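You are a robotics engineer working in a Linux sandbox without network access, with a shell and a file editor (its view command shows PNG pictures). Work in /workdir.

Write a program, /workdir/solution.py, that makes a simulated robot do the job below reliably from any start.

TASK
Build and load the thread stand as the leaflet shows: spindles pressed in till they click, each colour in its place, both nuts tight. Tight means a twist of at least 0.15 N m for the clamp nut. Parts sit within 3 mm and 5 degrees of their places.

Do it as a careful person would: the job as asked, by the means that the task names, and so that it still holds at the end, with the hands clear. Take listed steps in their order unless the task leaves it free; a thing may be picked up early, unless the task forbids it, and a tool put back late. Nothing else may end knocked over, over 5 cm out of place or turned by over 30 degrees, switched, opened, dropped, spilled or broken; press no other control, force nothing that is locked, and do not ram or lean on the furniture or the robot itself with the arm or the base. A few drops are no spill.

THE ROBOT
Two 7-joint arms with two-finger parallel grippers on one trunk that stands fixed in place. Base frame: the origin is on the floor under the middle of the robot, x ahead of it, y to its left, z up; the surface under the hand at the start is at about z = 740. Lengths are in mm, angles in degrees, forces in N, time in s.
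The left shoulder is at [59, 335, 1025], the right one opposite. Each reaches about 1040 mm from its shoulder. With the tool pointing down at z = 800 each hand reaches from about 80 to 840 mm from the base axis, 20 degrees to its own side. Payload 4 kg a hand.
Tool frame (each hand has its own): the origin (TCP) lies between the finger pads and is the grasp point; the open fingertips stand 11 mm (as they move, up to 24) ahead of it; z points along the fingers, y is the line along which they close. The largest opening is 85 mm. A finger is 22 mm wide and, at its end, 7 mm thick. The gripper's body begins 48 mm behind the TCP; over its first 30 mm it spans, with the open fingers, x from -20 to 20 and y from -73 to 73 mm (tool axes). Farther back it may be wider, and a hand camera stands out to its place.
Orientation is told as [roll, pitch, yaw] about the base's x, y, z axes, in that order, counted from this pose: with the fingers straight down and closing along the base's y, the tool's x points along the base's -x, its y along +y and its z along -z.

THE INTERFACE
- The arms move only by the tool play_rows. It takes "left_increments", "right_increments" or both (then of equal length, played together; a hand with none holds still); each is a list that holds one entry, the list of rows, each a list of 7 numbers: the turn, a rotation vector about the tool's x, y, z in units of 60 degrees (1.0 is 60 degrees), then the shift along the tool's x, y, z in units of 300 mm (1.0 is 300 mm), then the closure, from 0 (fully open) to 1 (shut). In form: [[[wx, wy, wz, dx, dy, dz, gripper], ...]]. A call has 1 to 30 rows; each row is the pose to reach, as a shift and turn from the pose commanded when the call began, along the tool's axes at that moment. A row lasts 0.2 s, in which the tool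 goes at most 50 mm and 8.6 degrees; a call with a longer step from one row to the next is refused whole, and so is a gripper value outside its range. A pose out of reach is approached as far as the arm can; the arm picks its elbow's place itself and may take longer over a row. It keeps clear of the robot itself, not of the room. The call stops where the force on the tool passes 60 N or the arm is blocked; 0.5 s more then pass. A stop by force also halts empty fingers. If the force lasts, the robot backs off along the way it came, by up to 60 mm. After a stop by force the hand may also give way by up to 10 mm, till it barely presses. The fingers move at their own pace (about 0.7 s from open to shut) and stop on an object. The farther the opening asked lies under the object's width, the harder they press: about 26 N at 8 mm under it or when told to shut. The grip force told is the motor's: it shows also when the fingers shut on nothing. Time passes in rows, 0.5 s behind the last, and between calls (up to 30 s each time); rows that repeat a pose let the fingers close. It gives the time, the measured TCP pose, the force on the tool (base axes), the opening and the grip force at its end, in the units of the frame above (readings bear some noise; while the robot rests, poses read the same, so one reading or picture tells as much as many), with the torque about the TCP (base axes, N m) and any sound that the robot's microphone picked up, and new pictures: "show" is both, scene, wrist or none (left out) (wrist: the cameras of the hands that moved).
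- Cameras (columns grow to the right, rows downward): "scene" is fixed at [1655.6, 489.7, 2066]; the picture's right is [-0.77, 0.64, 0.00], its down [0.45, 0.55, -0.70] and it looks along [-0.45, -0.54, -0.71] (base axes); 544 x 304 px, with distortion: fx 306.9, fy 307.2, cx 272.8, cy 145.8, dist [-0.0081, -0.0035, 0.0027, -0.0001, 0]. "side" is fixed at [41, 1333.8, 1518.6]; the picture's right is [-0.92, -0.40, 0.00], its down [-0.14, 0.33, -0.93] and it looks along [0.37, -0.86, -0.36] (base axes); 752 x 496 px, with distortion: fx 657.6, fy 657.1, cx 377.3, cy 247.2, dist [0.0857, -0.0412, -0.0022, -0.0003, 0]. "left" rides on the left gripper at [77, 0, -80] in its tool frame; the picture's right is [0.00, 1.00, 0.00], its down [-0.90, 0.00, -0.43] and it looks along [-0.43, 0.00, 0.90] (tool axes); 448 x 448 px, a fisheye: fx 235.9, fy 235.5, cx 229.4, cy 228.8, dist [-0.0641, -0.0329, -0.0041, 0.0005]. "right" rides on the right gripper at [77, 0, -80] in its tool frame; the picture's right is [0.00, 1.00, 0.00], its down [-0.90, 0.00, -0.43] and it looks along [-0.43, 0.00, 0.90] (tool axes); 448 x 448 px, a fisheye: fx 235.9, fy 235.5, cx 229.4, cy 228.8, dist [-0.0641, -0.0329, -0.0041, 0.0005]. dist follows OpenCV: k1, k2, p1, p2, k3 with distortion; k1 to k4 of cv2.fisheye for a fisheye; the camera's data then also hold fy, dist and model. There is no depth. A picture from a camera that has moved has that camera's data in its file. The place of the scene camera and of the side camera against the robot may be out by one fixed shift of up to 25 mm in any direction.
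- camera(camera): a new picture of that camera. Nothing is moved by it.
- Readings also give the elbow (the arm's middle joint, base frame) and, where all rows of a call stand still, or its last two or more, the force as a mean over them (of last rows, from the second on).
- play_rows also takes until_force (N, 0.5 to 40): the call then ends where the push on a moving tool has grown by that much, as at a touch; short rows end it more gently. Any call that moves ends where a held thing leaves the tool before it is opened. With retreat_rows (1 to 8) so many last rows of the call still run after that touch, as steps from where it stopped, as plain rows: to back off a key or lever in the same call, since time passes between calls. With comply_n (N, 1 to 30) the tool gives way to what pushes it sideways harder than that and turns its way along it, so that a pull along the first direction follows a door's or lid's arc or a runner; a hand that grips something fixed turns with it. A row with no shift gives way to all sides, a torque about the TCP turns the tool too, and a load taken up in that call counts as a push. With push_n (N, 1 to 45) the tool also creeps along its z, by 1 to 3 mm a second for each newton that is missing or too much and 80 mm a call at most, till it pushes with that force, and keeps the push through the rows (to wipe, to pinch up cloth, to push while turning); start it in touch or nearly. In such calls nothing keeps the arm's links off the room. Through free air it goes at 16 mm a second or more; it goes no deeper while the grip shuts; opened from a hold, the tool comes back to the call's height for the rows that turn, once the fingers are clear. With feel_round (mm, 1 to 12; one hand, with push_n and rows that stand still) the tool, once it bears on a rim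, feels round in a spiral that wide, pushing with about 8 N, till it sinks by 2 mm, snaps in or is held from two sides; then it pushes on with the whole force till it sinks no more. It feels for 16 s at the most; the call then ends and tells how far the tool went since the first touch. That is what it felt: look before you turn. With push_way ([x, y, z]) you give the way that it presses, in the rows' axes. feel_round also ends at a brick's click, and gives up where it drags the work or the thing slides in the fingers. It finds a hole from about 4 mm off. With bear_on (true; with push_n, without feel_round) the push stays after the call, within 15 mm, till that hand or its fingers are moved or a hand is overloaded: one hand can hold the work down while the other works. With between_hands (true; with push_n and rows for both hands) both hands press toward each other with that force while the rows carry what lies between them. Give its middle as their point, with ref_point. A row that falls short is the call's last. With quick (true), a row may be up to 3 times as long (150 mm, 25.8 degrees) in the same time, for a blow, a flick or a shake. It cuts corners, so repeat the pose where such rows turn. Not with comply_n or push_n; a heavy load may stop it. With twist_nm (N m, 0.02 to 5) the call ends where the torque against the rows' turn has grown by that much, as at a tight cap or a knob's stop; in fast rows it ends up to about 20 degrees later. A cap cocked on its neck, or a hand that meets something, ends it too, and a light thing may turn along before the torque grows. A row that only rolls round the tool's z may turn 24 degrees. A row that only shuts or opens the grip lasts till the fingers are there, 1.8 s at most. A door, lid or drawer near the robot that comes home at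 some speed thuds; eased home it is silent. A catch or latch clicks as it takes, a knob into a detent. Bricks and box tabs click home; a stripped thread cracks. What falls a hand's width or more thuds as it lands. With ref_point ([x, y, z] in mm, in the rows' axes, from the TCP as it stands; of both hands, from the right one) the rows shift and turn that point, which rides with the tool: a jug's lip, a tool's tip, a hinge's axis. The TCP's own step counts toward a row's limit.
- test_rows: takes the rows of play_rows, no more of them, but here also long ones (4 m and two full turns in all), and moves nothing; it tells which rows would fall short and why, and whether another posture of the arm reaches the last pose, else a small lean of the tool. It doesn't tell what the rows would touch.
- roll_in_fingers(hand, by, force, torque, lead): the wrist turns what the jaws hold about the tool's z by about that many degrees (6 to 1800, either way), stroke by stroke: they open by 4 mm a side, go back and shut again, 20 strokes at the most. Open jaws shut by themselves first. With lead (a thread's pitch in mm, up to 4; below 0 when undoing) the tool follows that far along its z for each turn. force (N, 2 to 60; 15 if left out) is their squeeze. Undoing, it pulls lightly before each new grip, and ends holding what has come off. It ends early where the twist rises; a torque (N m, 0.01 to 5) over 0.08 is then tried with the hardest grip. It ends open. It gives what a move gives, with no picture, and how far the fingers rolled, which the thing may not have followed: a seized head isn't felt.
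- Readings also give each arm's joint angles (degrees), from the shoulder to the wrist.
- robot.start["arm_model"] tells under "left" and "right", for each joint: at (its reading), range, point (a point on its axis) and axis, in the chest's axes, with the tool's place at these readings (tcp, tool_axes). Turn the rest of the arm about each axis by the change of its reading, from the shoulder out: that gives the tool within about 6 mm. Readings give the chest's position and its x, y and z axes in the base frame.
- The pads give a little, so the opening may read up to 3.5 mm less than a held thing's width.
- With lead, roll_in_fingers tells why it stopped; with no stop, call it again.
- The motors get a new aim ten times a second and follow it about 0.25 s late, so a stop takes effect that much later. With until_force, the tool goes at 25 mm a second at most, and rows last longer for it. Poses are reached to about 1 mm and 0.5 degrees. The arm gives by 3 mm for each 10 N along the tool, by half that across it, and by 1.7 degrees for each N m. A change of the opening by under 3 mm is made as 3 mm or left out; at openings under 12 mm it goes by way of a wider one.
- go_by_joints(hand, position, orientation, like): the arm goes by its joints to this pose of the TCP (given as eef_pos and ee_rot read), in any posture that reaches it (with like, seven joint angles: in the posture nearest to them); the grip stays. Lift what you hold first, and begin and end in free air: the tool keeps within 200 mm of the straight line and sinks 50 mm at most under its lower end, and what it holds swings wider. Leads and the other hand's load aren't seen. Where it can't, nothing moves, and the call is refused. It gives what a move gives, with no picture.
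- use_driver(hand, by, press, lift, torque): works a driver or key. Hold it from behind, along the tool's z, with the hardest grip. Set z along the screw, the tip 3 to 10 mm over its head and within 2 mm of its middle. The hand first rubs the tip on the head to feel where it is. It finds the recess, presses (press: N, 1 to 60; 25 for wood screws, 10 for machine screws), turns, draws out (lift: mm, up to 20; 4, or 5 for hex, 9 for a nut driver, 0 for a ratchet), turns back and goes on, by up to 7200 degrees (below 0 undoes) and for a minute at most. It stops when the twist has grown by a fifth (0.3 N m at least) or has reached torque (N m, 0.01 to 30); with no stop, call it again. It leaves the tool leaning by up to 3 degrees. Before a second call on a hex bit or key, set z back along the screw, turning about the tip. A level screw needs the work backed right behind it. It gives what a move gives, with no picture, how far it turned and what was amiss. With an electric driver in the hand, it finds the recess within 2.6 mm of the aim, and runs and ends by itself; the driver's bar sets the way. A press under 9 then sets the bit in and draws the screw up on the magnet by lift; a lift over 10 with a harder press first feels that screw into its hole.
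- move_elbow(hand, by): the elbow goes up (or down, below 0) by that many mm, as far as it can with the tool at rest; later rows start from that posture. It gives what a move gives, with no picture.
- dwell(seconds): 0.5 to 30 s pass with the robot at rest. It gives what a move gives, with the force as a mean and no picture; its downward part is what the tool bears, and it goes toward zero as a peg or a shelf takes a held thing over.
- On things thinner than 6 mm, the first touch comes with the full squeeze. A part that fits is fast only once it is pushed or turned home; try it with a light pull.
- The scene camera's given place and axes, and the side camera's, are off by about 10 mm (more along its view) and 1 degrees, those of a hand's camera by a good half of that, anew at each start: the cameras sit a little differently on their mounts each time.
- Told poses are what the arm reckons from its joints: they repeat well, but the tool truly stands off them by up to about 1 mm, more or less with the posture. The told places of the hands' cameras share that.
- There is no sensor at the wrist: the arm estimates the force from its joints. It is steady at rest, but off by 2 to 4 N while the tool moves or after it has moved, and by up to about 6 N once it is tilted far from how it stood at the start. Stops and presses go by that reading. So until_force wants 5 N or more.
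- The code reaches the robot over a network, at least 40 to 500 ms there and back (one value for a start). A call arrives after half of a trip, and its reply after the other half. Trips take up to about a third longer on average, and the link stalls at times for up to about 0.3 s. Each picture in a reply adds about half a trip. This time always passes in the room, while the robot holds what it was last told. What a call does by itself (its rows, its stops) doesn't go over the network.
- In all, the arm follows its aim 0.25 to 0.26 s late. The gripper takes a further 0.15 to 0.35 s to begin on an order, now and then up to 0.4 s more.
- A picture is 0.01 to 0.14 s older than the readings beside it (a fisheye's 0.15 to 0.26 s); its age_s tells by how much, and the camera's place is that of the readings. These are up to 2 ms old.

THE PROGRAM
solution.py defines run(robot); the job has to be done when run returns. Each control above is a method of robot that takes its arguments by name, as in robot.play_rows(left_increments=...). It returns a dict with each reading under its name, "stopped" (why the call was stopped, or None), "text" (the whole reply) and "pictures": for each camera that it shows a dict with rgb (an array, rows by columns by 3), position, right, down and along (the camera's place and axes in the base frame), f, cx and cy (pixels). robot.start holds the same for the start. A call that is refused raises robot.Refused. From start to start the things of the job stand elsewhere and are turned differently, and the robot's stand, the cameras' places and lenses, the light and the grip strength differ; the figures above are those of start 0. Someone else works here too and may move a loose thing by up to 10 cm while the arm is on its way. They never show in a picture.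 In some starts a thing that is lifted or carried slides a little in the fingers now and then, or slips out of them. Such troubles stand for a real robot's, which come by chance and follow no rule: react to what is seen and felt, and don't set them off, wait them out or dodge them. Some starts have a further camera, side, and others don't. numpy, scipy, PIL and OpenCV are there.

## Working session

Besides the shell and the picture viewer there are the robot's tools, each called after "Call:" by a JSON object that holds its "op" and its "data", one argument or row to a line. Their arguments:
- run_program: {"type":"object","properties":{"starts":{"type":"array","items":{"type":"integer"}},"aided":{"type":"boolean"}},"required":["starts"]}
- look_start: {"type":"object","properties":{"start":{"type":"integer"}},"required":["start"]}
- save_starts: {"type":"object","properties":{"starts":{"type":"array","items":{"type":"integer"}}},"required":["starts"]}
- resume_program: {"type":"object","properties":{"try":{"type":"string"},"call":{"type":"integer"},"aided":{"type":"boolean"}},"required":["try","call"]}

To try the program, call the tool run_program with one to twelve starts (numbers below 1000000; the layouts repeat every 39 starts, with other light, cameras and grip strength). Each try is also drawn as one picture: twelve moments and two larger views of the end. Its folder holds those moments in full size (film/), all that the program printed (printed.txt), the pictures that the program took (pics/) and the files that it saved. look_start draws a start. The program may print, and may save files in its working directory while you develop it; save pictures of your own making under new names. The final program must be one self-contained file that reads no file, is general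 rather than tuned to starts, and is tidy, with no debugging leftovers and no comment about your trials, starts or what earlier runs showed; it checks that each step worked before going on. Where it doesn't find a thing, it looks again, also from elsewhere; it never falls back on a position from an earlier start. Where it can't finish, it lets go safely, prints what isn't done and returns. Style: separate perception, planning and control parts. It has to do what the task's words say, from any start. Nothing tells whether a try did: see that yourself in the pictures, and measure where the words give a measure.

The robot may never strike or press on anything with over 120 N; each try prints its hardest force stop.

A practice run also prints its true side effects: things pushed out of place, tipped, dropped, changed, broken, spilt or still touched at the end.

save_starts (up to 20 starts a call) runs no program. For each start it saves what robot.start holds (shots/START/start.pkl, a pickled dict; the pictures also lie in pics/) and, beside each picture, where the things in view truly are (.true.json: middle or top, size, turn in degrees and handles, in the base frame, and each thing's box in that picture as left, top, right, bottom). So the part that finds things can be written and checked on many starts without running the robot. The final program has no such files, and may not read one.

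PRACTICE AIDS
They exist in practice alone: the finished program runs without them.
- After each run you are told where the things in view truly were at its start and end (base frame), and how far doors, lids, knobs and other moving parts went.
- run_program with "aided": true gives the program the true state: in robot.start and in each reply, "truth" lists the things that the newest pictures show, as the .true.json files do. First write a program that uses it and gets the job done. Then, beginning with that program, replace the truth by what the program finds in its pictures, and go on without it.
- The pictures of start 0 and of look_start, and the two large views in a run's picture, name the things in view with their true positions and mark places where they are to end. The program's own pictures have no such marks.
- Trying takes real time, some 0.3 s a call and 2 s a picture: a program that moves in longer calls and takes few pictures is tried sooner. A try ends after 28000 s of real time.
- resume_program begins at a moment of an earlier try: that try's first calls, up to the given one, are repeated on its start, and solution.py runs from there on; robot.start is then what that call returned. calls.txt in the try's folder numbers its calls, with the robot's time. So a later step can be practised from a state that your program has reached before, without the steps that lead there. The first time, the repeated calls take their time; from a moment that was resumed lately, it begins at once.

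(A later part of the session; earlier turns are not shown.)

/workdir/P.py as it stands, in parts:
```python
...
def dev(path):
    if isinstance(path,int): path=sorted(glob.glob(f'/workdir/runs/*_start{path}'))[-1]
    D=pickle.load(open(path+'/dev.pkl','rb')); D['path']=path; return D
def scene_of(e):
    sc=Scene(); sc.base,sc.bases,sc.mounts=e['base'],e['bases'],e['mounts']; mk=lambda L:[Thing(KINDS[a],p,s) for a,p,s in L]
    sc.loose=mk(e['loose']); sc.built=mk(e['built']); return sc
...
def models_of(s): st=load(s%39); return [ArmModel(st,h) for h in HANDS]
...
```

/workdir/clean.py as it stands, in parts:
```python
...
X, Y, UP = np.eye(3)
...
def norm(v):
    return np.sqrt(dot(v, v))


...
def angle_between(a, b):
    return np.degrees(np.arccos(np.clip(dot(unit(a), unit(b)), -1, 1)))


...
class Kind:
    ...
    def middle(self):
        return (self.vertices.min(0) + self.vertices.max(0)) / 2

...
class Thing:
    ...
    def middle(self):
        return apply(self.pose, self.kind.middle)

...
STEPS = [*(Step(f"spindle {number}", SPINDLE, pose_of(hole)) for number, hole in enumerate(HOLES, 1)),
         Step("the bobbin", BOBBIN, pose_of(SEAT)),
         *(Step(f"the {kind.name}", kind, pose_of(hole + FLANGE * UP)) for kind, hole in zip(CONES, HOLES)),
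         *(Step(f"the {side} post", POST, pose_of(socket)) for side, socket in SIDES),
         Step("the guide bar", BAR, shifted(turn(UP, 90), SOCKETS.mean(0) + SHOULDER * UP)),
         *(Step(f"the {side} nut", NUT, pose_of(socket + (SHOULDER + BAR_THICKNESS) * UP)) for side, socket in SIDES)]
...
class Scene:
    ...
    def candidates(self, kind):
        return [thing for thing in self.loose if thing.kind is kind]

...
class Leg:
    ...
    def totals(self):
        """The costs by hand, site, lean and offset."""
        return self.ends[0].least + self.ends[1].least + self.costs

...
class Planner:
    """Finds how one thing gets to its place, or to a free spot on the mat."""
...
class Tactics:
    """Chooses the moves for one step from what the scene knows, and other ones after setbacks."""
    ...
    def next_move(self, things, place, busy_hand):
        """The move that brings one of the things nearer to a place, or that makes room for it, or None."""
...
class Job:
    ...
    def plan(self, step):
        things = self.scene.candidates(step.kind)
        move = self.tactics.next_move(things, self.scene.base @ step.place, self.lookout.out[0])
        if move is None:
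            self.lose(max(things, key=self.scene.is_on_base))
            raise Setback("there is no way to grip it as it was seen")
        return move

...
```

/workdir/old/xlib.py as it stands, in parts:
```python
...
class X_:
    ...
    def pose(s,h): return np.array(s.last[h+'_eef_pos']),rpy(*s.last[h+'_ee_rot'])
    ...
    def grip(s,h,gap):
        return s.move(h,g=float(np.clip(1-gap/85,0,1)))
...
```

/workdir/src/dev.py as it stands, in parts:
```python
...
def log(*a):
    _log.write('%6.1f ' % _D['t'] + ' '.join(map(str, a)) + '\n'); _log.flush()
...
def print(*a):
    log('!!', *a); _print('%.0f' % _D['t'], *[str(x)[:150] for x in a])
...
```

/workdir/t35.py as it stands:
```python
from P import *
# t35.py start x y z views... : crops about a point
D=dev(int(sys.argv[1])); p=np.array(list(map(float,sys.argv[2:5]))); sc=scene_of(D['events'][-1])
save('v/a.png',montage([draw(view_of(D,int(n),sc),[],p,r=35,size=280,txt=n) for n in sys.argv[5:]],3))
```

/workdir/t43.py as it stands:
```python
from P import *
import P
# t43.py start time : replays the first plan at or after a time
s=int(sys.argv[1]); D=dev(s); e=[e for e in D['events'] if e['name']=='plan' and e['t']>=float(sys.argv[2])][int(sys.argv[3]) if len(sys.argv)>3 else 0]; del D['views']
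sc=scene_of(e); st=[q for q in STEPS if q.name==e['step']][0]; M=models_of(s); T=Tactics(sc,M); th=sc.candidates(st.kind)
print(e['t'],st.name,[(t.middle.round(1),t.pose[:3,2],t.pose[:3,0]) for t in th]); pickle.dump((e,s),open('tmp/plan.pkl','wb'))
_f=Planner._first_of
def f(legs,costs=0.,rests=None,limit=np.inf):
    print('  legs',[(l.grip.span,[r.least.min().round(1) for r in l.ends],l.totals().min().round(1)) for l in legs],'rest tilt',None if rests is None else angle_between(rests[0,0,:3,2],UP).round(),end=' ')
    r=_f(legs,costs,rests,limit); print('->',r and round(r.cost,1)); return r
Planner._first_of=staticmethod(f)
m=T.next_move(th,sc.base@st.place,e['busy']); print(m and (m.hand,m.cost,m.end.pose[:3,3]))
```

```bash
cd /workdir && grep -n -i "bobbin" tmp/m13/log.txt | cut -c1-200 | head -8; echo; grep -i "bobbin\|!!\|END" runs/015_start13/log.txt | cut -c1-200 | head; tail -2 runs/015_start13/log.txt | cut -c1-150; sed -n 1,60p mock.py | cut -c1-220
```

```text
44:  80.4   found bobbin [511.0,526.0,751.0] 0.99 tilt 33 true-seen [-0.0,-0.1,-0.1] tilt 34/33
60: 126.1 search ['bobbin'] [511.0,526.0,751.0] [41.0,41.0] views 27 3 0s
61: 126.1   found bobbin [511.0,526.0,751.0] 0.99 tilt 34 true-seen [0.0,-0.1,-0.1] tilt 34/34
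220: 381.6 !! Setback with the bobbin: there is no way to grip it as it was seen
227: 395.9 search ['bobbin'] [511.0,526.0,752.0] [190.0,190.0] views 57 3 0s
228: 395.9   found bobbin [511.0,526.0,751.0] 0.89 tilt 33 true-seen [0.0,-0.1,-0.0] tilt 34/33
232: 404.8 search ['bobbin'] [511.0,526.0,751.0] [41.0,41.0] views 60 3 0s
233: 404.8   found bobbin [511.0,526.0,751.0] 0.90 tilt 34 true-seen [0.0,-0.1,-0.1] tilt 34/34

  75.2   found bobbin [512.0,525.0,750.0] 0.72 tilt 29 true-seen [-0.6,-0.2,1.5] tilt 39/29
 120.8     > play l 8  [606.2,439.1,886.6] [-18.0,-5.0,76.0] F [3.0,4.0,-0.0] gap 85.2 
 124.2     > play l 13  [581.7,447.8,873.9] [19.0,5.0,136.0] F [0.0,0.0,-0.0] gap 85.2 
# kinematic mock with a plain renderer: exercises the whole program's logic
import sys,os,time,importlib
from common import *
sys.path.insert(0,'/workdir')
seed=int(sys.argv[1]); trouble=float(sys.argv[2]) if len(sys.argv)>2 else 0
os.makedirs(f'/workdir/tmp/m{seed}',exist_ok=True); os.chdir(f'/workdir/tmp/m{seed}')
import solution as S
from solution import *
del print
rng=np.random.default_rng(seed)
COL={'red':(165,68,66),'yellow':(205,170,40),'blue':(65,85,160),'green':(65,130,65),'purple':(110,70,140),'teal':(60,140,136),'wood':(210,172,118),'grey':(130,130,130),'dark':(38,38,38),'pale':(205,205,205),'paper':(225,
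NAMES={'spindle':'cone spindle','bobbin':'spare bobbin','nut':'clamp nut','guide bar':'thread guide bar','post':'square post'}
class Robot:
    class Refused(Exception): pass
    def __init__(s,n):
        s.start=load(n); s.cam={h:s.start['pictures'][h] for h in HANDS}; s.o={k:v for k,v in s.start.items() if k not in('pictures','arm_model')}; s.o['time']=0
        s.m={h:ArmModel(s.start,h) for h in HANDS}; s.q={h:np.array(s.o[h+'_joint angles']) for h in HANDS}; s.T={h:s.m[h].forward(s.q[h])[0] for h in HANDS}
        s.gap={h:85. for h in HANDS}; s.held={h:None for h in HANDS}; s.turns={}; s.rays={}
        bar=[t for t in truth(n) if 'bar' in t['name']][0]; C=np.array(bar['centre'])+[153,0,4]; C[2]=770; s.B=pose_of(C); at=lambda x,y,z: pose_of((C[0]+x,C[1]+y,z))
        s.fix=[(q.moved(s.B),c) for q,c in [(MAT,'grey'),(RACK,'wood'),(HOLDER,'wood'),*[(q,'wood') for q in BAR_RESTS],*[(q,'paper') for q in LEAFLET],*[(q,'teal') for q in BASE.solids],*zip(BASE.extras,('paper','orange
        s.things=[Thing(k,s.B@p) for k,p in STORES]
        K={k.name:k for k in [*CONES,SPINDLE,NUT,BOBBIN]}
        if n in DS and seed<39: s.things+=[Thing(K[a],p) for a,p,_ in pickle.load(open(f'/workdir/tmp/found{n}.pkl','rb')) if a in K]
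        else:
            for t in truth(n) if seed<39 else []:
                k=K.get({v:a for a,v in NAMES.items()}.get(t['name'],t['name'].replace('mini ','')))
                if k:
                    u=Thing(k,resting(k,t['tilt'],t['yaw']-90 if k is SPINDLE else 90)); u.pose=shifted(u.pose,t['centre']-u.middle); s.things.append(u)
            for k,side in [(c,1) for c in CONES]+[(BOBBIN,1)]+[(SPINDLE,-1)]*6+[(NUT,-1)]*2:
                if sum(t.kind is k for t in s.things)>=sum(q.kind is k for q in STEPS): continue
                while True:
                    p=C+(rng.uniform(-190,170),side*rng.uniform(130,400),0); tilt=rng.choice([106]*6+[39]) if k is SPINDLE else k.tilts[1]*(rng.random()<0.15)
                    t=Thing(k,shifted(resting(k,tilt,rng.uniform(0,360),752),p*(1,1,0)))
                    if s.terrain().height(apply(t.pose,k.skin),16).max()<753: s.things.append(t); break
        s.mount={h:np.r_[rng.normal(0,4,3),rng.normal(0,.4,3)] for h in HANDS}
    def solids(s,wo=None): return [Scene.TABLE_TOP]+[q for q,_ in s.fix]+[q for t in s.things if t is not wo for q in t.solids]
    def terrain(s,wo=None): return Terrain(s.solids(wo))
    def out(s,h,stopped=None,text=''):
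        T=s.T[h]; s.o[h+'_eef_pos']=T[:3,3].copy(); s.o[h+'_ee_rot']=Rotation.from_matrix(T[:3,:3]@TOOL_DOWN).as_euler('xyz',degrees=True); s.o[h+'_joint angles']=s.q[h]; s.o[h+'_finger_gap']=round(s.gap[h],1)
        s.o['text']=text+(stopped or ''); s.o['stopped']=stopped; return dict(s.o)
    def place_of(s,t,tol):
        for st in STEPS:
            P=s.B@st.place
            if st.kind is t.kind and norm((t.like(P)-P)[:2,3])<tol and t.like(P)[2,3]<P[2,3]+70 and t.like(P)[2,3]>P[2,3]-8: return P
    def floor(s,t,ter,tol=1.6):
        P=s.place_of(t,tol)
        if P is not None: return t.like(P)[2,3]-P[2,3]-(6 if t.kind is NUT and s.turns.get(t,0)<2100 else 0)
        if t.kind is POST and t.tilt<5 and min(norm((t.pose[:3,3]-(s.B@p)[:3,3])[:2]) for _,p in STORES[:2])<2: return t.pose[2,3]-752
        if t.kind is BAR and t.pose[2,3]<790: return t.pose[2,3]-762
        return ter.room(t.pose[None],[(t.kind.skin,0,0)])[0]
    def goto(s,h,T):
        s.T[h]=T; s.q[h]=s.m[h].settle(s.q[h],T,2)
        if s.held[h]: s.held[h][0].pose=T@s.held[h][1]
    def fall(s,t,scatter=0):
        P=s.place_of(t,1.6)
        if P is not None and not scatter: t.pose=shifted(t.pose,-s.floor(t,None)*UP); return
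        if not scatter and (t.kind is BAR or t.kind is POST and t.tilt<5): t.pose=shifted(t.pose,-s.floor(t,s.terrain(t))*UP); return
        k=t.kind; tilt=t.tilt if not(k.reversible and t.tilt>90) else 180-t.tilt; az=angle_about(UP,X,t.pose[:3,2]); ter=s.terrain(t); m=t.middle
        tilt=rng.choice([106] if k is SPINDLE else [90] if k is POST else k.tilts) if scatter else (0 if tilt<60 else 90) if k.reversible else min(k.tilts,key=lambda a:abs(a-tilt))
        for i in range(500):
```

```bash
cd /workdir && cat > t48.py <<'EOF'
from P import *
import P
D=dev(sys.argv[1]); s=int(sys.argv[2]); e=[e for e in D['events'] if e['name']=='plan' and e['t']>=float(sys.argv[3])][0]; del D['views']
sc=scene_of(e); st=[q for q in STEPS if q.name==e['step']][0]; M=models_of(s); T=Tactics(sc,M); th=sc.candidates(st.kind)
print(e['t'],st.name,[(t.middle.round(1),t.pose[:3,2]) for t in th], sc.base[:3,3]); pickle.dump((e,s),open('tmp/plan.pkl','wb'))
print([(t.kind.name,t.middle.round()) for t in sc.loose if norm(t.middle-th[0].middle)<200])
_f=Planner._first_of
def f(legs,costs=0.,rests=None,limit=np.inf):
    print('  legs',[(l.grip.span,[float(r.least.min().round(1)) for r in l.ends],float(l.totals().min().round(1))) for l in legs],'end',None if rests is None else angle_between(legs[0].ends[1].stances[0,0,:3,2],UP).round(),end=' ')
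    r=_f(legs,costs,rests,limit); print('->',r and round(r.cost,1)); return r
Planner._first_of=staticmethod(f)
m=T.next_move(th,sc.base@st.place,e['busy']); print(m and (m.hand,m.cost,m.end.pose[:3,3]))
EOF
export OMP_NUM_THREADS=1; python3 t48.py tmp/m13 13 375
```

```text
381.5999999999932 the bobbin [(array([510.8, 525.6, 750.9]), array([0.51, 0.23, 0.83]))] [555.01  84.99 771.23]
[('red cone', array([472., 359., 787.])), ('blue cone', array([621., 366., 787.])), ('green cone', array([434., 433., 787.])), ('white cone', array([432., 511., 787.])), ('bobbin', array([511., 526., 751.]))]
  legs [((0, 12), [inf, inf], inf)] end None -> None
  legs [((0, 12), [inf, inf], inf), ((0, 12), [0.2, 0.2], 2.5)] end 0.0 -> None
  legs [((0, 10.4), [inf, inf], inf), ((0, 12), [0.2, 0.2], 2.5)] end 0.0 -> None
  legs [((0, 12), [inf, inf], inf), ((0, 12), [0.2, 0.2], 2.5)] end 20.0 -> None
  legs [((0, 10.4), [inf, inf], inf), ((0, 12), [0.2, 0.2], 2.5)] end 20.0 -> None
  legs [((0, 12), [inf, 2.3], inf), ((0, 12), [0.2, 0.2], 2.5)] end 35.0 -> None
  legs [((0, 10.4), [inf, inf], inf), ((0, 12), [0.2, 0.2], 2.5)] end 35.0 -> None
  legs [((0, 12), [inf, 0.2], inf)] end 90.0 -> None
  legs [((0, 10.4), [inf, inf], inf)] end 90.0 -> None
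  legs [((0, 12), [inf, inf], inf)] end None -> None
  legs [((0, 12), [inf, inf], inf), ((0, 12), [0.2, 0.2], 2.5)] end 0.0 -> None
  legs [((0, 10.4), [inf, inf], inf), ((0, 12), [0.2, 0.2], 2.5)] end 0.0 -> None
  legs [((0, 12), [inf, inf], inf), ((0, 12), [0.2, 0.2], 2.5)] end 20.0 -> None
  legs [((0, 10.4), [inf, inf], inf), ((0, 12), [0.2, 0.2], 2.5)] end 20.0 -> None
  legs [((0, 12), [inf, 2.3], inf), ((0, 12), [0.2, 0.2], 2.5)] end 35.0 -> None
  legs [((0, 10.4), [inf, inf], inf), ((0, 12), [0.2, 0.2], 2.5)] end 35.0 -> None
  legs [((0, 12), [inf, 0.2], inf)] end 90.0 -> None
  legs [((0, 10.4), [inf, inf], inf)] end 90.0 -> None
None
```

```bash
cd /workdir && export OMP_NUM_THREADS=1; ls -d runs/*start13 runs/*start52; grep -i "bobbin" runs/016_start52/log.txt | cut -c1-220 | head -12; python3 t35.py 52 512 525 750 $(grep "search \['bobbin'\]" runs/016_start52/log.txt | head -1 | sed 's/.*views \([0-9]*\).*/\1/' | awk '{print $1,$1+1,$1+2}')
```

```text
runs/013_start13
runs/014_start13
runs/015_start13
runs/016_start52
  77.2   found bobbin [511.0,525.0,746.0] 0.66 tilt 0 true-seen [-0.3,-0.3,5.0] tilt 39/0
 196.5 search ['bobbin'] [511.0,525.0,746.0] [41.0,41.0] views 39 3 1s
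 196.5   found bobbin [511.0,524.0,751.0] 0.73 tilt 36 true-seen [0.4,0.9,0.2] tilt 39/36
 780.0 PLAN the bobbin: bobbin left direct cost 4.3 from [511.0,524.0,751.0] tilt 36 tool 36 0 hold [-3.0,0.0,28.3] w 20.8 34.8 34.8 0.5s real 1561
 787.0 recheck True bobbin view 83 0.70 moved [-0.2,0.3,-0.1] true-seen [0.5,0.6,0.3] tilt 39/35
```

View /workdir/v/a.png

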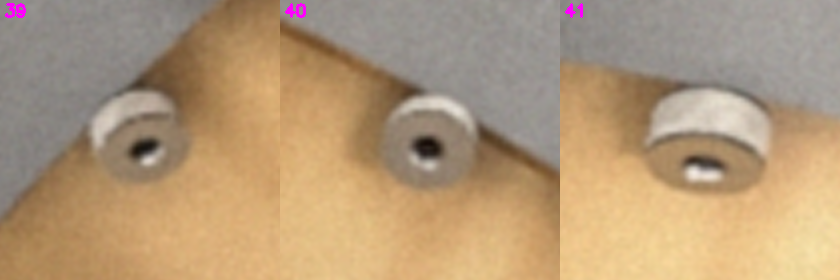

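```bash
cd /workdir && export OMP_NUM_THREADS=1; python3 t43.py 52 770 | tail -1; cat > t49.py <<'EOF'
from P import *
# t49.py runs... : replays all plans, tells of those that come out much worse than they were
import re
for path in sorted(sum((glob.glob(f'/workdir/runs/{r}') for r in sys.argv[1:]),[])):
    try: D=dev(path)
    except Exception: continue
    del D['views']; s=int(path.split('start')[1]); M=models_of(s); L=[l for l in open(path+'/log.txt') if 'PLAN' in l and 'DROP' not in l or 'no way to grip' in l]
    E=[e for e in D['events'] if e['name']=='plan']; n=0
    for e,l in zip(E,L):
        c=re.search(r'cost ([\d.]+)',l)
        if c and float(c[1])<6.5: continue
        sc=scene_of(e); st=[q for q in STEPS if q.name==e['step']][0]; m=Tactics(sc,M).next_move(sc.candidates(st.kind),sc.base@st.place,e['busy']); n+=1
        if not m or not c or m.cost>float(c[1])+1.5: print(path[14:],e['t'],st.name,c and c[1],'->',m and (m.thing.kind.name,round(m.cost,1)),flush=True)
        if n>8: break
    print(path[14:],n,flush=True)
EOF
timeout 560 python3 t49.py 015_start23 015_start4 015_start29 015_start3 & timeout 560 python3 t49.py 015_start31 015_start20 016_start73 016_start62 016_start43; wait
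```

```text
('left', np.float64(4.302173164945458), array([497.52, -43.  , 764.64]))
015_start20 3
015_start23 961.3 the left post None -> None
015_start23 8
015_start29 0
015_start31 9
015_start3 7
015_start4 0
016_start43 7
016_start62 1348.2 the right post None -> ('post', np.float64(4.1))
016_start62 1390.2 the right post None -> ('post', np.float64(4.1))
016_start62 1432.3 the right post None -> ('post', np.float64(4.1))
016_start62 9
016_start73 6
```

Call:
{"op": "run_program", "data": {
  "starts": [48,72,79,90,92,94,100,103,104,115],
  "aided": true
}}

```text
start 48: the program ran to its end; ended at 1305 s after 452 calls; force stops 0; side effects: none; picture: runs/017_start48/film.png
truly, at the start (base frame, mm): red mini cone middle [444.0, 455.0, 786.0], turned 26.0 degrees; yellow mini cone middle [377.0, 343.0, 786.0], turned -26.0 degrees; blue mini cone middle [636.0, 243.0, 786.0], turned -94.0 degrees; green mini cone middle [515.0, 456.0, 786.0], turned -168.0 degrees; white mini cone middle [377.0, 271.0, 786.0], turned 147.0 degrees; purple mini cone middle [577.0, 312.0, 786.0], turned -128.0 degrees; square post middle [620.0, -195.0, 836.0], turned -90.0 degrees; square post middle [620.0, -275.0, 836.0], turned -90.0 degrees; thread guide bar middle [402.0, 35.0, 766.0], turned -90.0 degrees; spare bobbin middle [528.0, 247.0, 758.0], turned 79.0 degrees; cone spindle middle [646.0, -136.0, 764.0], turned -178.0 degrees; cone spindle middle [698.0, -197.0, 764.0], turned -123.0 degrees; cone spindle middle [661.0, -352.0, 764.0], turned 136.0 degrees; cone spindle middle [671.0, -57.0, 764.0], turned -68.0 degrees; cone spindle middle [464.0, -329.0, 771.0], turned 150.0 degrees; cone spindle middle [393.0, -286.0, 764.0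], turned -95.0 degrees
truly, at the end (base frame, mm): red mini cone middle [596.0, 108.0, 808.0], turned -94.0 degrees; yellow mini cone middle [596.0, 35.0, 808.0], turned -176.0 degrees; blue mini cone middle [596.0, -37.0, 808.0], turned 177.0 degrees; green mini cone middle [516.0, 108.0, 808.0], turned 51.0 degrees; white mini cone middle [516.0, 35.0, 808.0], turned -3.0 degrees; purple mini cone middle [516.0, -36.0, 808.0], turned 122.0 degrees; square post middle [555.0, 163.0, 840.0], turned -1.0 degrees; square post middle [555.0, -93.0, 840.0], turned -91.0 degrees; thread guide bar middle [555.0, 35.0, 910.0], turned -90.0 degrees; spare bobbin middle [498.0, -93.0, 770.0], turned 121.0 degrees; cone spindle middle [595.0, 35.0, 789.0], turned 121.0 degrees; cone spindle middle [515.0, 107.0, 789.0], turned 169.0 degrees; cone spindle middle [515.0, 35.0, 789.0], turned 174.0 degrees; cone spindle middle [515.0, -37.0, 789.0], turned 178.0 degrees; cone spindle middle [595.0, 107.0, 789.0], turned 83.0 degrees; cone spindle middle [595.0, -37.0, 789.0], turned 141.0 degrees

start 72: the program ran to its end; ended at 2096 s after 821 calls; force stops 0; side effects: none; picture: runs/017_start72/film.png
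truly, at the start (base frame, mm): red mini cone middle [550.0, 384.0, 786.0], turned 83.0 degrees; yellow mini cone middle [490.0, 204.0, 786.0], turned -146.0 degrees; blue mini cone middle [678.0, 164.0, 786.0], turned -92.0 degrees; green mini cone middle [650.0, 284.0, 786.0], turned -29.0 degrees; white mini cone middle [647.0, 471.0, 759.0], turned 178.0 degrees; purple mini cone middle [456.0, 284.0, 786.0], turned 1.0 degrees; square post middle [670.0, -245.0, 836.0], turned -90.0 degrees; square post middle [670.0, -325.0, 836.0], turned -90.0 degrees; thread guide bar middle [452.0, -15.0, 766.0], turned -90.0 degrees; spare bobbin middle [510.0, 280.0, 758.0], turned 67.0 degrees; cone spindle middle [712.0, -191.0, 764.0], turned -169.0 degrees; cone spindle middle [446.0, -403.0, 764.0], turned -62.0 degrees; cone spindle middle [485.0, -239.0, 770.0], turned 96.0 degrees; cone spindle middle [631.0, -241.0, 764.0], turned 175.0 degrees; cone spindle middle [734.0, -258.0, 764.0], turned 21.0 degrees; cone spindle middle [737.0, -348.0, 764.0], turned 16.0 degrees
truly, at the end (base frame, mm): red mini cone middle [646.0, 57.0, 808.0], turned 163.0 degrees; yellow mini cone middle [646.0, -15.0, 808.0], turned -29.0 degrees; blue mini cone middle [646.0, -86.0, 808.0], turned -142.0 degrees; green mini cone middle [566.0, 57.0, 808.0], turned -89.0 degrees; white mini cone middle [566.0, -15.0, 808.0], turned 172.0 degrees; purple mini cone middle [566.0, -87.0, 808.0], turned 142.0 degrees; square post middle [605.0, -143.0, 840.0], turned 88.0 degrees; square post middle [605.0, 113.0, 840.0], turned -1.0 degrees; thread guide bar middle [606.0, -15.0, 910.0], turned -90.0 degrees; spare bobbin middle [548.0, -143.0, 770.0], turned 136.0 degrees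; cone spindle middle [645.0, -15.0, 789.0], turned 101.0 degrees; cone spindle middle [645.0, -87.0, 789.0], turned 52.0 degrees; cone spindle middle [645.0, 57.0, 789.0], turned 69.0 degrees; cone spindle middle [565.0, -87.0, 789.0], turned 72.0 degrees; cone spindle middle [565.0, 57.0, 789.0], turned 49.0 degrees; clamp nut middle [605.0, -143.0, 920.0], turned -104.0 degrees
  return um.subtract(
1051 Setback with the yellow cone: it is not where it was seen
1116 Setback with the yellow cone: it is not where it was seen
1644 Setback with the right nut: it is not where it was seen

start 79: the program ran to its end; ended at 1301 s after 435 calls; force stops 0; side effects: none; picture: runs/017_start79/film.png
truly, at the start (base frame, mm): red mini cone middle [455.0, 433.0, 759.0], turned 167.0 degrees; yellow mini cone middle [386.0, 177.0, 786.0], turned -123.0 degrees; blue mini cone middle [539.0, 200.0, 786.0], turned 138.0 degrees; green mini cone middle [360.0, 295.0, 786.0], turned -130.0 degrees; white mini cone middle [622.0, 332.0, 786.0], turned 81.0 degrees; purple mini cone middle [490.0, 289.0, 786.0], turned 60.0 degrees; square post middle [620.0, -295.0, 836.0], turned -90.0 degrees; square post middle [620.0, -375.0, 836.0], turned -90.0 degrees; thread guide bar middle [402.0, -65.0, 766.0], turned -90.0 degrees; spare bobbin middle [622.0, 157.0, 758.0], turned 103.0 degrees; cone spindle middle [715.0, -182.0, 764.0], turned 125.0 degrees; cone spindle middle [364.0, -357.0, 764.0], turned 132.0 degrees; cone spindle middle [439.0, -408.0, 764.0], turned 29.0 degrees; cone spindle middle [679.0, -456.0, 764.0], turned -7.0 degrees; cone spindle middle [496.0, -458.0, 764.0], turned -39.0 degrees; cone spindle middle [605.0, -448.0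, 764.0], turned 103.0 degrees
truly, at the end (base frame, mm): red mini cone middle [594.0, 6.0, 808.0], turned -66.0 degrees; yellow mini cone middle [595.0, -65.0, 808.0], turned -84.0 degrees; blue mini cone middle [595.0, -138.0, 808.0], turned -11.0 degrees; green mini cone middle [515.0, 6.0, 808.0], turned -120.0 degrees; white mini cone middle [515.0, -66.0, 808.0], turned -19.0 degrees; purple mini cone middle [516.0, -137.0, 808.0], turned 30.0 degrees; square post middle [555.0, 63.0, 840.0], turned 89.0 degrees; square post middle [555.0, -193.0, 840.0], turned -91.0 degrees; thread guide bar middle [556.0, -64.0, 910.0], turned -90.0 degrees; spare bobbin middle [497.0, -193.0, 770.0], turned -26.0 degrees; cone spindle middle [515.0, 7.0, 789.0], turned -107.0 degrees; cone spindle middle [595.0, -137.0, 789.0], turned 78.0 degrees; cone spindle middle [515.0, -137.0, 789.0], turned -115.0 degrees; cone spindle middle [595.0, -65.0, 789.0], turned 81.0 degrees; cone spindle middle [595.0, 7.0, 789.0], turned 68.0 degrees; cone spindle middle [515.0, -65.0, 789.0], turned -135.0 degrees
273 Setback with spindle 2: it does not go home

start 90: the program ran to its end; ended at 1379 s after 481 calls; force stops 0; side effects: none; picture: runs/017_start90/film.png
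truly, at the start (base frame, mm): red mini cone middle [428.0, 270.0, 786.0], turned -17.0 degrees; yellow mini cone middle [639.0, -110.0, 786.0], turned -61.0 degrees; blue mini cone middle [549.0, 168.0, 786.0], turned -13.0 degrees; green mini cone middle [402.0, 195.0, 786.0], turned 47.0 degrees; white mini cone middle [322.0, 230.0, 786.0], turned 37.0 degrees; purple mini cone middle [355.0, 318.0, 786.0], turned 54.0 degrees; square post middle [570.0, -245.0, 836.0], turned -90.0 degrees; square post middle [570.0, -325.0, 836.0], turned -90.0 degrees; thread guide bar middle [352.0, -15.0, 766.0], turned -90.0 degrees; spare bobbin middle [397.0, 428.0, 750.0], turned -179.0 degrees; cone spindle middle [663.0, -329.0, 764.0], turned 106.0 degrees; cone spindle middle [351.0, -317.0, 764.0], turned -121.0 degrees; cone spindle middle [488.0, -378.0, 771.0], turned 176.0 degrees; cone spindle middle [279.0, -272.0, 759.0], turned -40.0 degrees; cone spindle middle [458.0, -431.0, 764.0], turned -103.0 degrees; cone spindle middle [595.0, -398.0, 764.0], turned 84.0 degrees
truly, at the end (base frame, mm): red mini cone middle [545.0, 58.0, 808.0], turned 153.0 degrees; yellow mini cone middle [546.0, -14.0, 808.0], turned 9.0 degrees; blue mini cone middle [545.0, -86.0, 808.0], turned 88.0 degrees; green mini cone middle [464.0, 58.0, 808.0], turned -133.0 degrees; white mini cone middle [465.0, -14.0, 808.0], turned -72.0 degrees; purple mini cone middle [465.0, -87.0, 808.0], turned -87.0 degrees; square post middle [505.0, 113.0, 841.0], turned 89.0 degrees; square post middle [505.0, -143.0, 840.0], turned -91.0 degrees; thread guide bar middle [504.0, -14.0, 910.0], turned -89.0 degrees; spare bobbin middle [448.0, -143.0, 770.0], turned 91.0 degrees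; cone spindle middle [465.0, 57.0, 789.0], turned 78.0 degrees; cone spindle middle [545.0, 57.0, 789.0], turned 126.0 degrees; cone spindle middle [465.0, -15.0, 789.0], turned 179.0 degrees; cone spindle middle [465.0, -87.0, 789.0], turned 129.0 degrees; cone spindle middle [545.0, -87.0, 789.0], turned 158.0 degrees; cone spindle middle [545.0, -15.0, 789.0], turned 179.0 degrees
582 Setback with spindle 6: the robot refused a move: it found no way there; nothing moved

start 92: the program ran to its end; ended at 1522 s after 480 calls; force stops 0; side effects: none; picture: runs/017_start92/film.png
truly, at the start (base frame, mm): red mini cone middle [541.0, 519.0, 759.0], turned -10.0 degrees; yellow mini cone middle [611.0, 462.0, 786.0], turned -37.0 degrees; blue mini cone middle [619.0, 238.0, 786.0], turned -177.0 degrees; green mini cone middle [551.0, 251.0, 786.0], turned -133.0 degrees; white mini cone middle [697.0, 456.0, 786.0], turned 8.0 degrees; purple mini cone middle [462.0, 408.0, 786.0], turned 173.0 degrees; square post middle [670.0, -195.0, 836.0], turned -90.0 degrees; square post middle [670.0, -275.0, 836.0], turned -90.0 degrees; thread guide bar middle [452.0, 35.0, 766.0], turned -90.0 degrees; spare bobbin middle [466.0, 301.0, 758.0], turned -179.0 degrees; cone spindle middle [768.0, -45.0, 764.0], turned 61.0 degrees; cone spindle middle [770.0, -145.0, 764.0], turned 108.0 degrees; cone spindle middle [523.0, -356.0, 764.0], turned 97.0 degrees; cone spindle middle [459.0, -369.0, 764.0], turned 115.0 degrees; cone spindle middle [733.0, -332.0, 764.0], turned 95.0 degrees; cone spindle middle [629.0, -349.0, 764.0], turned -24.0 degrees
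truly, at the end (base frame, mm): red mini cone middle [646.0, 108.0, 808.0], turned -44.0 degrees; yellow mini cone middle [645.0, 36.0, 808.0], turned 12.0 degrees; blue mini cone middle [646.0, -36.0, 808.0], turned -80.0 degrees; green mini cone middle [565.0, 108.0, 808.0], turned -3.0 degrees; white mini cone middle [564.0, 35.0, 808.0], turned -63.0 degrees; purple mini cone middle [564.0, -37.0, 808.0], turned 82.0 degrees; square post middle [605.0, -93.0, 840.0], turned -91.0 degrees; square post middle [605.0, 163.0, 840.0], turned -1.0 degrees; thread guide bar middle [605.0, 36.0, 910.0], turned 90.0 degrees; spare bobbin middle [547.0, -93.0, 770.0], turned -167.0 degrees; cone spindle middle [565.0, 35.0, 789.0], turned 28.0 degrees; cone spindle middle [565.0, 107.0, 789.0], turned 49.0 degrees; cone spindle middle [565.0, -37.0, 789.0], turned 9.0 degrees; cone spindle middle [645.0, 107.0, 789.0], turned 169.0 degrees; cone spindle middle [645.0, 35.0, 789.0], turned 154.0 degrees; cone spindle middle [645.0, -37.0, 789.0], turned -108.0 degrees
776 Setback with the blue cone: it is not where it was seen

start 94: the program ran to its end; ended at 542 s after 255 calls; force stops 0; side effects: ts cone0 is still touched; picture: runs/017_start94/film.png
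truly, at the start (base frame, mm): red mini cone middle [278.0, 202.0, 786.0], turned -4.0 degrees; yellow mini cone middle [347.0, 149.0, 786.0], turned 57.0 degrees; blue mini cone middle [516.0, 360.0, 786.0], turned -44.0 degrees; green mini cone middle [431.0, 414.0, 759.0], turned 166.0 degrees; white mini cone middle [280.0, 316.0, 786.0], turned 68.0 degrees; purple mini cone middle [490.0, 208.0, 786.0], turned 63.0 degrees; square post middle [520.0, -295.0, 836.0], turned -90.0 degrees; square post middle [520.0, -375.0, 836.0], turned -90.0 degrees; thread guide bar middle [302.0, -65.0, 766.0], turned -90.0 degrees; spare bobbin middle [228.0, -76.0, 746.0], turned 81.0 degrees; cone spindle middle [237.0, -318.0, 758.0], turned 88.0 degrees; cone spindle middle [605.0, -363.0, 764.0], turned -150.0 degrees; cone spindle middle [509.0, -445.0, 764.0], turned 32.0 degrees; cone spindle middle [613.0, -230.0, 764.0], turned 5.0 degrees; cone spindle middle [583.0, -449.0, 764.0], turned -46.0 degrees; cone spindle middle [392.0, -466.0, 764.0], turned 153.0 degrees
truly, at the end (base frame, mm): red mini cone middle [268.0, 214.0, 858.0], turned -1.0 degrees; yellow mini cone middle [347.0, 149.0, 786.0], turned 57.0 degrees; blue mini cone middle [516.0, 360.0, 786.0], turned -44.0 degrees; green mini cone middle [431.0, 414.0, 759.0], turned 166.0 degrees; white mini cone middle [280.0, 316.0, 786.0], turned 68.0 degrees; purple mini cone middle [490.0, 208.0, 786.0], turned 63.0 degrees; square post middle [520.0, -295.0, 836.0], turned -90.0 degrees; square post middle [520.0, -375.0, 836.0], turned -90.0 degrees; thread guide bar middle [302.0, -65.0, 766.0], turned -90.0 degrees; spare bobbin middle [397.0, -193.0, 770.0], turned 160.0 degrees; cone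 spindle middle [415.0, -137.0, 789.0], turned -98.0 degrees; cone spindle middle [415.0, -65.0, 789.0], turned -77.0 degrees; cone spindle middle [495.0, -65.0, 789.0], turned -154.0 degrees; cone spindle middle [495.0, -137.0, 789.0], turned -21.0 degrees; cone spindle middle [495.0, 7.0, 789.0], turned 58.0 degrees; cone spindle middle [415.0, 7.0, 789.0], turned -88.0 degrees
518 Setback with the red cone: the right hand did not get there: out of reach
521 Setback with the red cone: the right hand did not get there: out of reach
522 Setback with the red cone: the right hand did not get there: out of reach
524 Setback with the red cone: the right hand did not get there: out of reach
525 Setback with the red cone: the right hand did not get there: out of reach
527 Setback with the red cone: the right hand did not get there: out of reach
528 Setback with the red cone: the right hand did not get there: out of reach
530 Setback with the red cone: the right hand did not get there: out of reach
531 Setback with the red cone: the right hand did not get there: out of reach
532 Setback with the red cone: the right hand did not get there: out of reach
534 Setback with the red cone: the right hand did not get there: out of reach
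535 Setback with the red cone: the right hand did not get there: out of reach
536 Setback with the red cone: the right hand did not get there: out of reach
538 Setback with the red cone: the right hand did not get there: out of reach
538 Stopped: no way has been found to fit the red cone. Not done: the red cone, the yellow cone, the blue cone, the green cone, the white cone, the purple
539 While clearing the hands: the right hand did not get there: out of reach
541 While clearing the hands: the right hand did not get there: out of reach
542 While clearing the hands: the right hand did not get there: out of reach

start 100: the program ran to its end; ended at 1287 s after 419 calls; force stops 0; side effects: none; picture: runs/017_start100/film.png
truly, at the start (base frame, mm): red mini cone middle [393.0, 304.0, 786.0], turned -45.0 degrees; yellow mini cone middle [546.0, 63.0, 786.0], turned 2.0 degrees; blue mini cone middle [464.0, 139.0, 786.0], turned -91.0 degrees; green mini cone middle [339.0, 185.0, 786.0], turned -16.0 degrees; white mini cone middle [527.0, 385.0, 759.0], turned -176.0 degrees; purple mini cone middle [586.0, 311.0, 786.0], turned 147.0 degrees; square post middle [570.0, -345.0, 836.0], turned -90.0 degrees; square post middle [570.0, -425.0, 836.0], turned -90.0 degrees; thread guide bar middle [352.0, -115.0, 766.0], turned -90.0 degrees; spare bobbin middle [520.0, 269.0, 758.0], turned -80.0 degrees; cone spindle middle [612.0, -256.0, 764.0], turned -169.0 degrees; cone spindle middle [357.0, -295.0, 764.0], turned -100.0 degrees; cone spindle middle [494.0, -474.0, 771.0], turned 133.0 degrees; cone spindle middle [628.0, -166.0, 764.0], turned 57.0 degrees; cone spindle middle [640.0, -342.0, 764.0], turned -137.0 degrees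; cone spindle middle [379.0, -524.0, 764.0], turned -136.0 degrees
truly, at the end (base frame, mm): red mini cone middle [545.0, -42.0, 808.0], turned -135.0 degrees; yellow mini cone middle [546.0, -115.0, 808.0], turned 122.0 degrees; blue mini cone middle [546.0, -187.0, 808.0], turned 10.0 degrees; green mini cone middle [466.0, -42.0, 808.0], turned -6.0 degrees; white mini cone middle [466.0, -115.0, 808.0], turned -157.0 degrees; purple mini cone middle [466.0, -187.0, 808.0], turned -158.0 degrees; square post middle [505.0, 13.0, 840.0], turned -91.0 degrees; square post middle [505.0, -242.0, 840.0], turned -90.0 degrees; thread guide bar middle [506.0, -115.0, 910.0], turned 90.0 degrees; spare bobbin middle [448.0, -243.0, 770.0], turned 18.0 degrees; cone spindle middle [545.0, -43.0, 789.0], turned 123.0 degrees; cone spindle middle [545.0, -115.0, 789.0], turned -140.0 degrees; cone spindle middle [465.0, -187.0, 789.0], turned -141.0 degrees; cone spindle middle [545.0, -187.0, 789.0], turned 20.0 degrees; cone spindle middle [465.0, -115.0, 789.0], turned -162.0 degrees; cone spindle middle [465.0, -43.0, 789.0], turned -130.0 degrees

start 103: the program ran to its end; ended at 1236 s after 424 calls; force stops 0; side effects: none; picture: runs/017_start103/film.png
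truly, at the start (base frame, mm): red mini cone middle [448.0, 378.0, 786.0], turned 127.0 degrees; yellow mini cone middle [612.0, 179.0, 786.0], turned 28.0 degrees; blue mini cone middle [580.0, 460.0, 759.0], turned -18.0 degrees; green mini cone middle [504.0, 211.0, 786.0], turned 148.0 degrees; white mini cone middle [584.0, 258.0, 786.0], turned 112.0 degrees; purple mini cone middle [343.0, 314.0, 786.0], turned 30.0 degrees; square post middle [620.0, -245.0, 836.0], turned -90.0 degrees; square post middle [620.0, -325.0, 836.0], turned -90.0 degrees; thread guide bar middle [402.0, -15.0, 766.0], turned -90.0 degrees; spare bobbin middle [329.0, 116.0, 746.0], turned -97.0 degrees; cone spindle middle [539.0, -414.0, 764.0], turned 90.0 degrees; cone spindle middle [718.0, -188.0, 764.0], turned 49.0 degrees; cone spindle middle [653.0, -400.0, 764.0], turned 34.0 degrees; cone spindle middle [352.0, -350.0, 764.0], turned 176.0 degrees; cone spindle middle [664.0, -276.0, 764.0], turned -49.0 degrees; cone spindle middle [472.0, -399.0, 764.0], turned 123.0 degrees
truly, at the end (base frame, mm): red mini cone middle [596.0, 57.0, 808.0], turned 7.0 degrees; yellow mini cone middle [596.0, -15.0, 808.0], turned -108.0 degrees; blue mini cone middle [596.0, -87.0, 808.0], turned -9.0 degrees; green mini cone middle [515.0, 57.0, 808.0], turned -156.0 degrees; white mini cone middle [515.0, -15.0, 808.0], turned -138.0 degrees; purple mini cone middle [516.0, -87.0, 808.0], turned -140.0 degrees; square post middle [555.0, 113.0, 840.0], turned -91.0 degrees; square post middle [555.0, -143.0, 840.0], turned -91.0 degrees; thread guide bar middle [556.0, -15.0, 910.0], turned -90.0 degrees; spare bobbin middle [498.0, -143.0, 770.0], turned -41.0 degrees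; cone spindle middle [515.0, 57.0, 789.0], turned 66.0 degrees; cone spindle middle [595.0, -15.0, 789.0], turned 52.0 degrees; cone spindle middle [595.0, -87.0, 789.0], turned 28.0 degrees; cone spindle middle [595.0, 57.0, 789.0], turned 84.0 degrees; cone spindle middle [515.0, -87.0, 789.0], turned 62.0 degrees; cone spindle middle [515.0, -15.0, 789.0], turned 61.0 degrees

start 104: the program ran to its end; ended at 1552 s after 505 calls; force stops 0; side effects: none; picture: runs/017_start104/film.png
truly, at the start (base frame, mm): red mini cone middle [408.0, 558.0, 759.0], turned -4.0 degrees; yellow mini cone middle [249.0, 375.0, 786.0], turned -30.0 degrees; blue mini cone middle [529.0, 407.0, 786.0], turned 5.0 degrees; green mini cone middle [404.0, 291.0, 786.0], turned 38.0 degrees; white mini cone middle [481.0, 338.0, 786.0], turned -24.0 degrees; purple mini cone middle [523.0, 508.0, 786.0], turned 115.0 degrees; square post middle [520.0, -145.0, 836.0], turned -90.0 degrees; square post middle [520.0, -225.0, 836.0], turned -90.0 degrees; thread guide bar middle [302.0, 85.0, 766.0], turned -90.0 degrees; spare bobbin middle [256.0, 309.0, 758.0], turned -25.0 degrees; cone spindle middle [608.0, 45.0, 764.0], turned 119.0 degrees; cone spindle middle [309.0, -250.0, 764.0], turned 180.0 degrees; cone spindle middle [292.0, -104.0, 764.0], turned 74.0 degrees; cone spindle middle [315.0, -214.0, 764.0], turned -118.0 degrees; cone spindle middle [610.0, -98.0, 764.0], turned -13.0 degrees; cone spindle middle [531.0, -278.0, 764.0], turned 115.0 degrees
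truly, at the end (base frame, mm): red mini cone middle [496.0, 157.0, 808.0], turned -4.0 degrees; yellow mini cone middle [495.0, 86.0, 808.0], turned 171.0 degrees; blue mini cone middle [495.0, 13.0, 808.0], turned -50.0 degrees; green mini cone middle [415.0, 157.0, 808.0], turned 28.0 degrees; white mini cone middle [415.0, 84.0, 808.0], turned 116.0 degrees; purple mini cone middle [414.0, 13.0, 808.0], turned 85.0 degrees; square post middle [455.0, 213.0, 840.0], turned -91.0 degrees; square post middle [455.0, -43.0, 841.0], turned -91.0 degrees; thread guide bar middle [455.0, 84.0, 910.0], turned -90.0 degrees; spare bobbin middle [397.0, -43.0, 770.0], turned -75.0 degrees; cone spindle middle [415.0, 85.0, 789.0], turned -7.0 degrees; cone spindle middle [495.0, 13.0, 789.0], turned 72.0 degrees; cone spindle middle [495.0, 85.0, 789.0], turned 74.0 degrees; cone spindle middle [415.0, 157.0, 789.0], turned -89.0 degrees; cone spindle middle [495.0, 157.0, 789.0], turned 91.0 degrees; clamp nut middle [455.0, -44.0, 920.0], turned 41.0 degrees
427 Setback with spindle 4: it has slipped out of the fingers
535 Setback with spindle 5: the right hand did not get there: stopped in row 5 (right hand): the held thing left the tool; the commanded pose is now the m
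834 Setback with the blue cone: the left hand did not get there: stopped in row 4 (left hand): the held thing left the tool; the commanded pose is now the

start 115: the program ran to its end; ended at 1808 s after 727 calls; force stops 0; side effects: none; picture: runs/017_start115/film.png
truly, at the start (base frame, mm): red mini cone middle [671.0, 332.0, 786.0], turned 169.0 degrees; yellow mini cone middle [544.0, 512.0, 786.0], turned -136.0 degrees; blue mini cone middle [451.0, 471.0, 786.0], turned 150.0 degrees; green mini cone middle [554.0, 283.0, 786.0], turned -157.0 degrees; white mini cone middle [663.0, 477.0, 786.0], turned 24.0 degrees; purple mini cone middle [412.0, 393.0, 786.0], turned -85.0 degrees; square post middle [670.0, -145.0, 836.0], turned -90.0 degrees; square post middle [670.0, -225.0, 836.0], turned -90.0 degrees; thread guide bar middle [452.0, 85.0, 766.0], turned -90.0 degrees; spare bobbin middle [491.0, 287.0, 758.0], turned 81.0 degrees; cone spindle middle [401.0, -256.0, 764.0], turned 9.0 degrees; cone spindle middle [712.0, -182.0, 764.0], turned 172.0 degrees; cone spindle middle [445.0, -192.0, 764.0], turned 51.0 degrees; cone spindle middle [763.0, -78.0, 764.0], turned 3.0 degrees; cone spindle middle [558.0, -311.0, 764.0], turned 156.0 degrees; cone spindle middle [640.0, -323.0, 764.0], turned -28.0 degrees
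truly, at the end (base frame, mm): red mini cone middle [646.0, 157.0, 808.0], turned 71.0 degrees; yellow mini cone middle [646.0, 85.0, 808.0], turned -55.0 degrees; blue mini cone middle [646.0, 14.0, 808.0], turned -149.0 degrees; green mini cone middle [565.0, 158.0, 808.0], turned -77.0 degrees; white mini cone middle [565.0, 86.0, 808.0], turned 164.0 degrees; purple mini cone middle [565.0, 14.0, 808.0], turned 115.0 degrees; square post middle [605.0, 214.0, 840.0], turned 0.0 degrees; square post middle [605.0, -43.0, 840.0], turned -91.0 degrees; thread guide bar middle [606.0, 86.0, 910.0], turned 90.0 degrees; spare bobbin middle [547.0, -42.0, 770.0], turned -19.0 degrees; cone spindle middle [645.0, 85.0, 789.0], turned 93.0 degrees; cone spindle middle [565.0, 13.0, 789.0], turned 73.0 degrees; cone spindle middle [645.0, 13.0, 789.0], turned 82.0 degrees; cone spindle middle [565.0, 85.0, 789.0], turned 83.0 degrees; cone spindle middle [565.0, 157.0, 789.0], turned 75.0 degrees; cone spindle middle [645.0, 157.0, 789.0], turned 103.0 degrees
536 Setback with the red cone: the left hand did not get there: stopped in row 20 (left hand): the held thing left the tool; the commanded pose is now the
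543 Setback with the red cone: it has slipped out of the fingers
811 Setback with the red cone: it is not where it was seen
```

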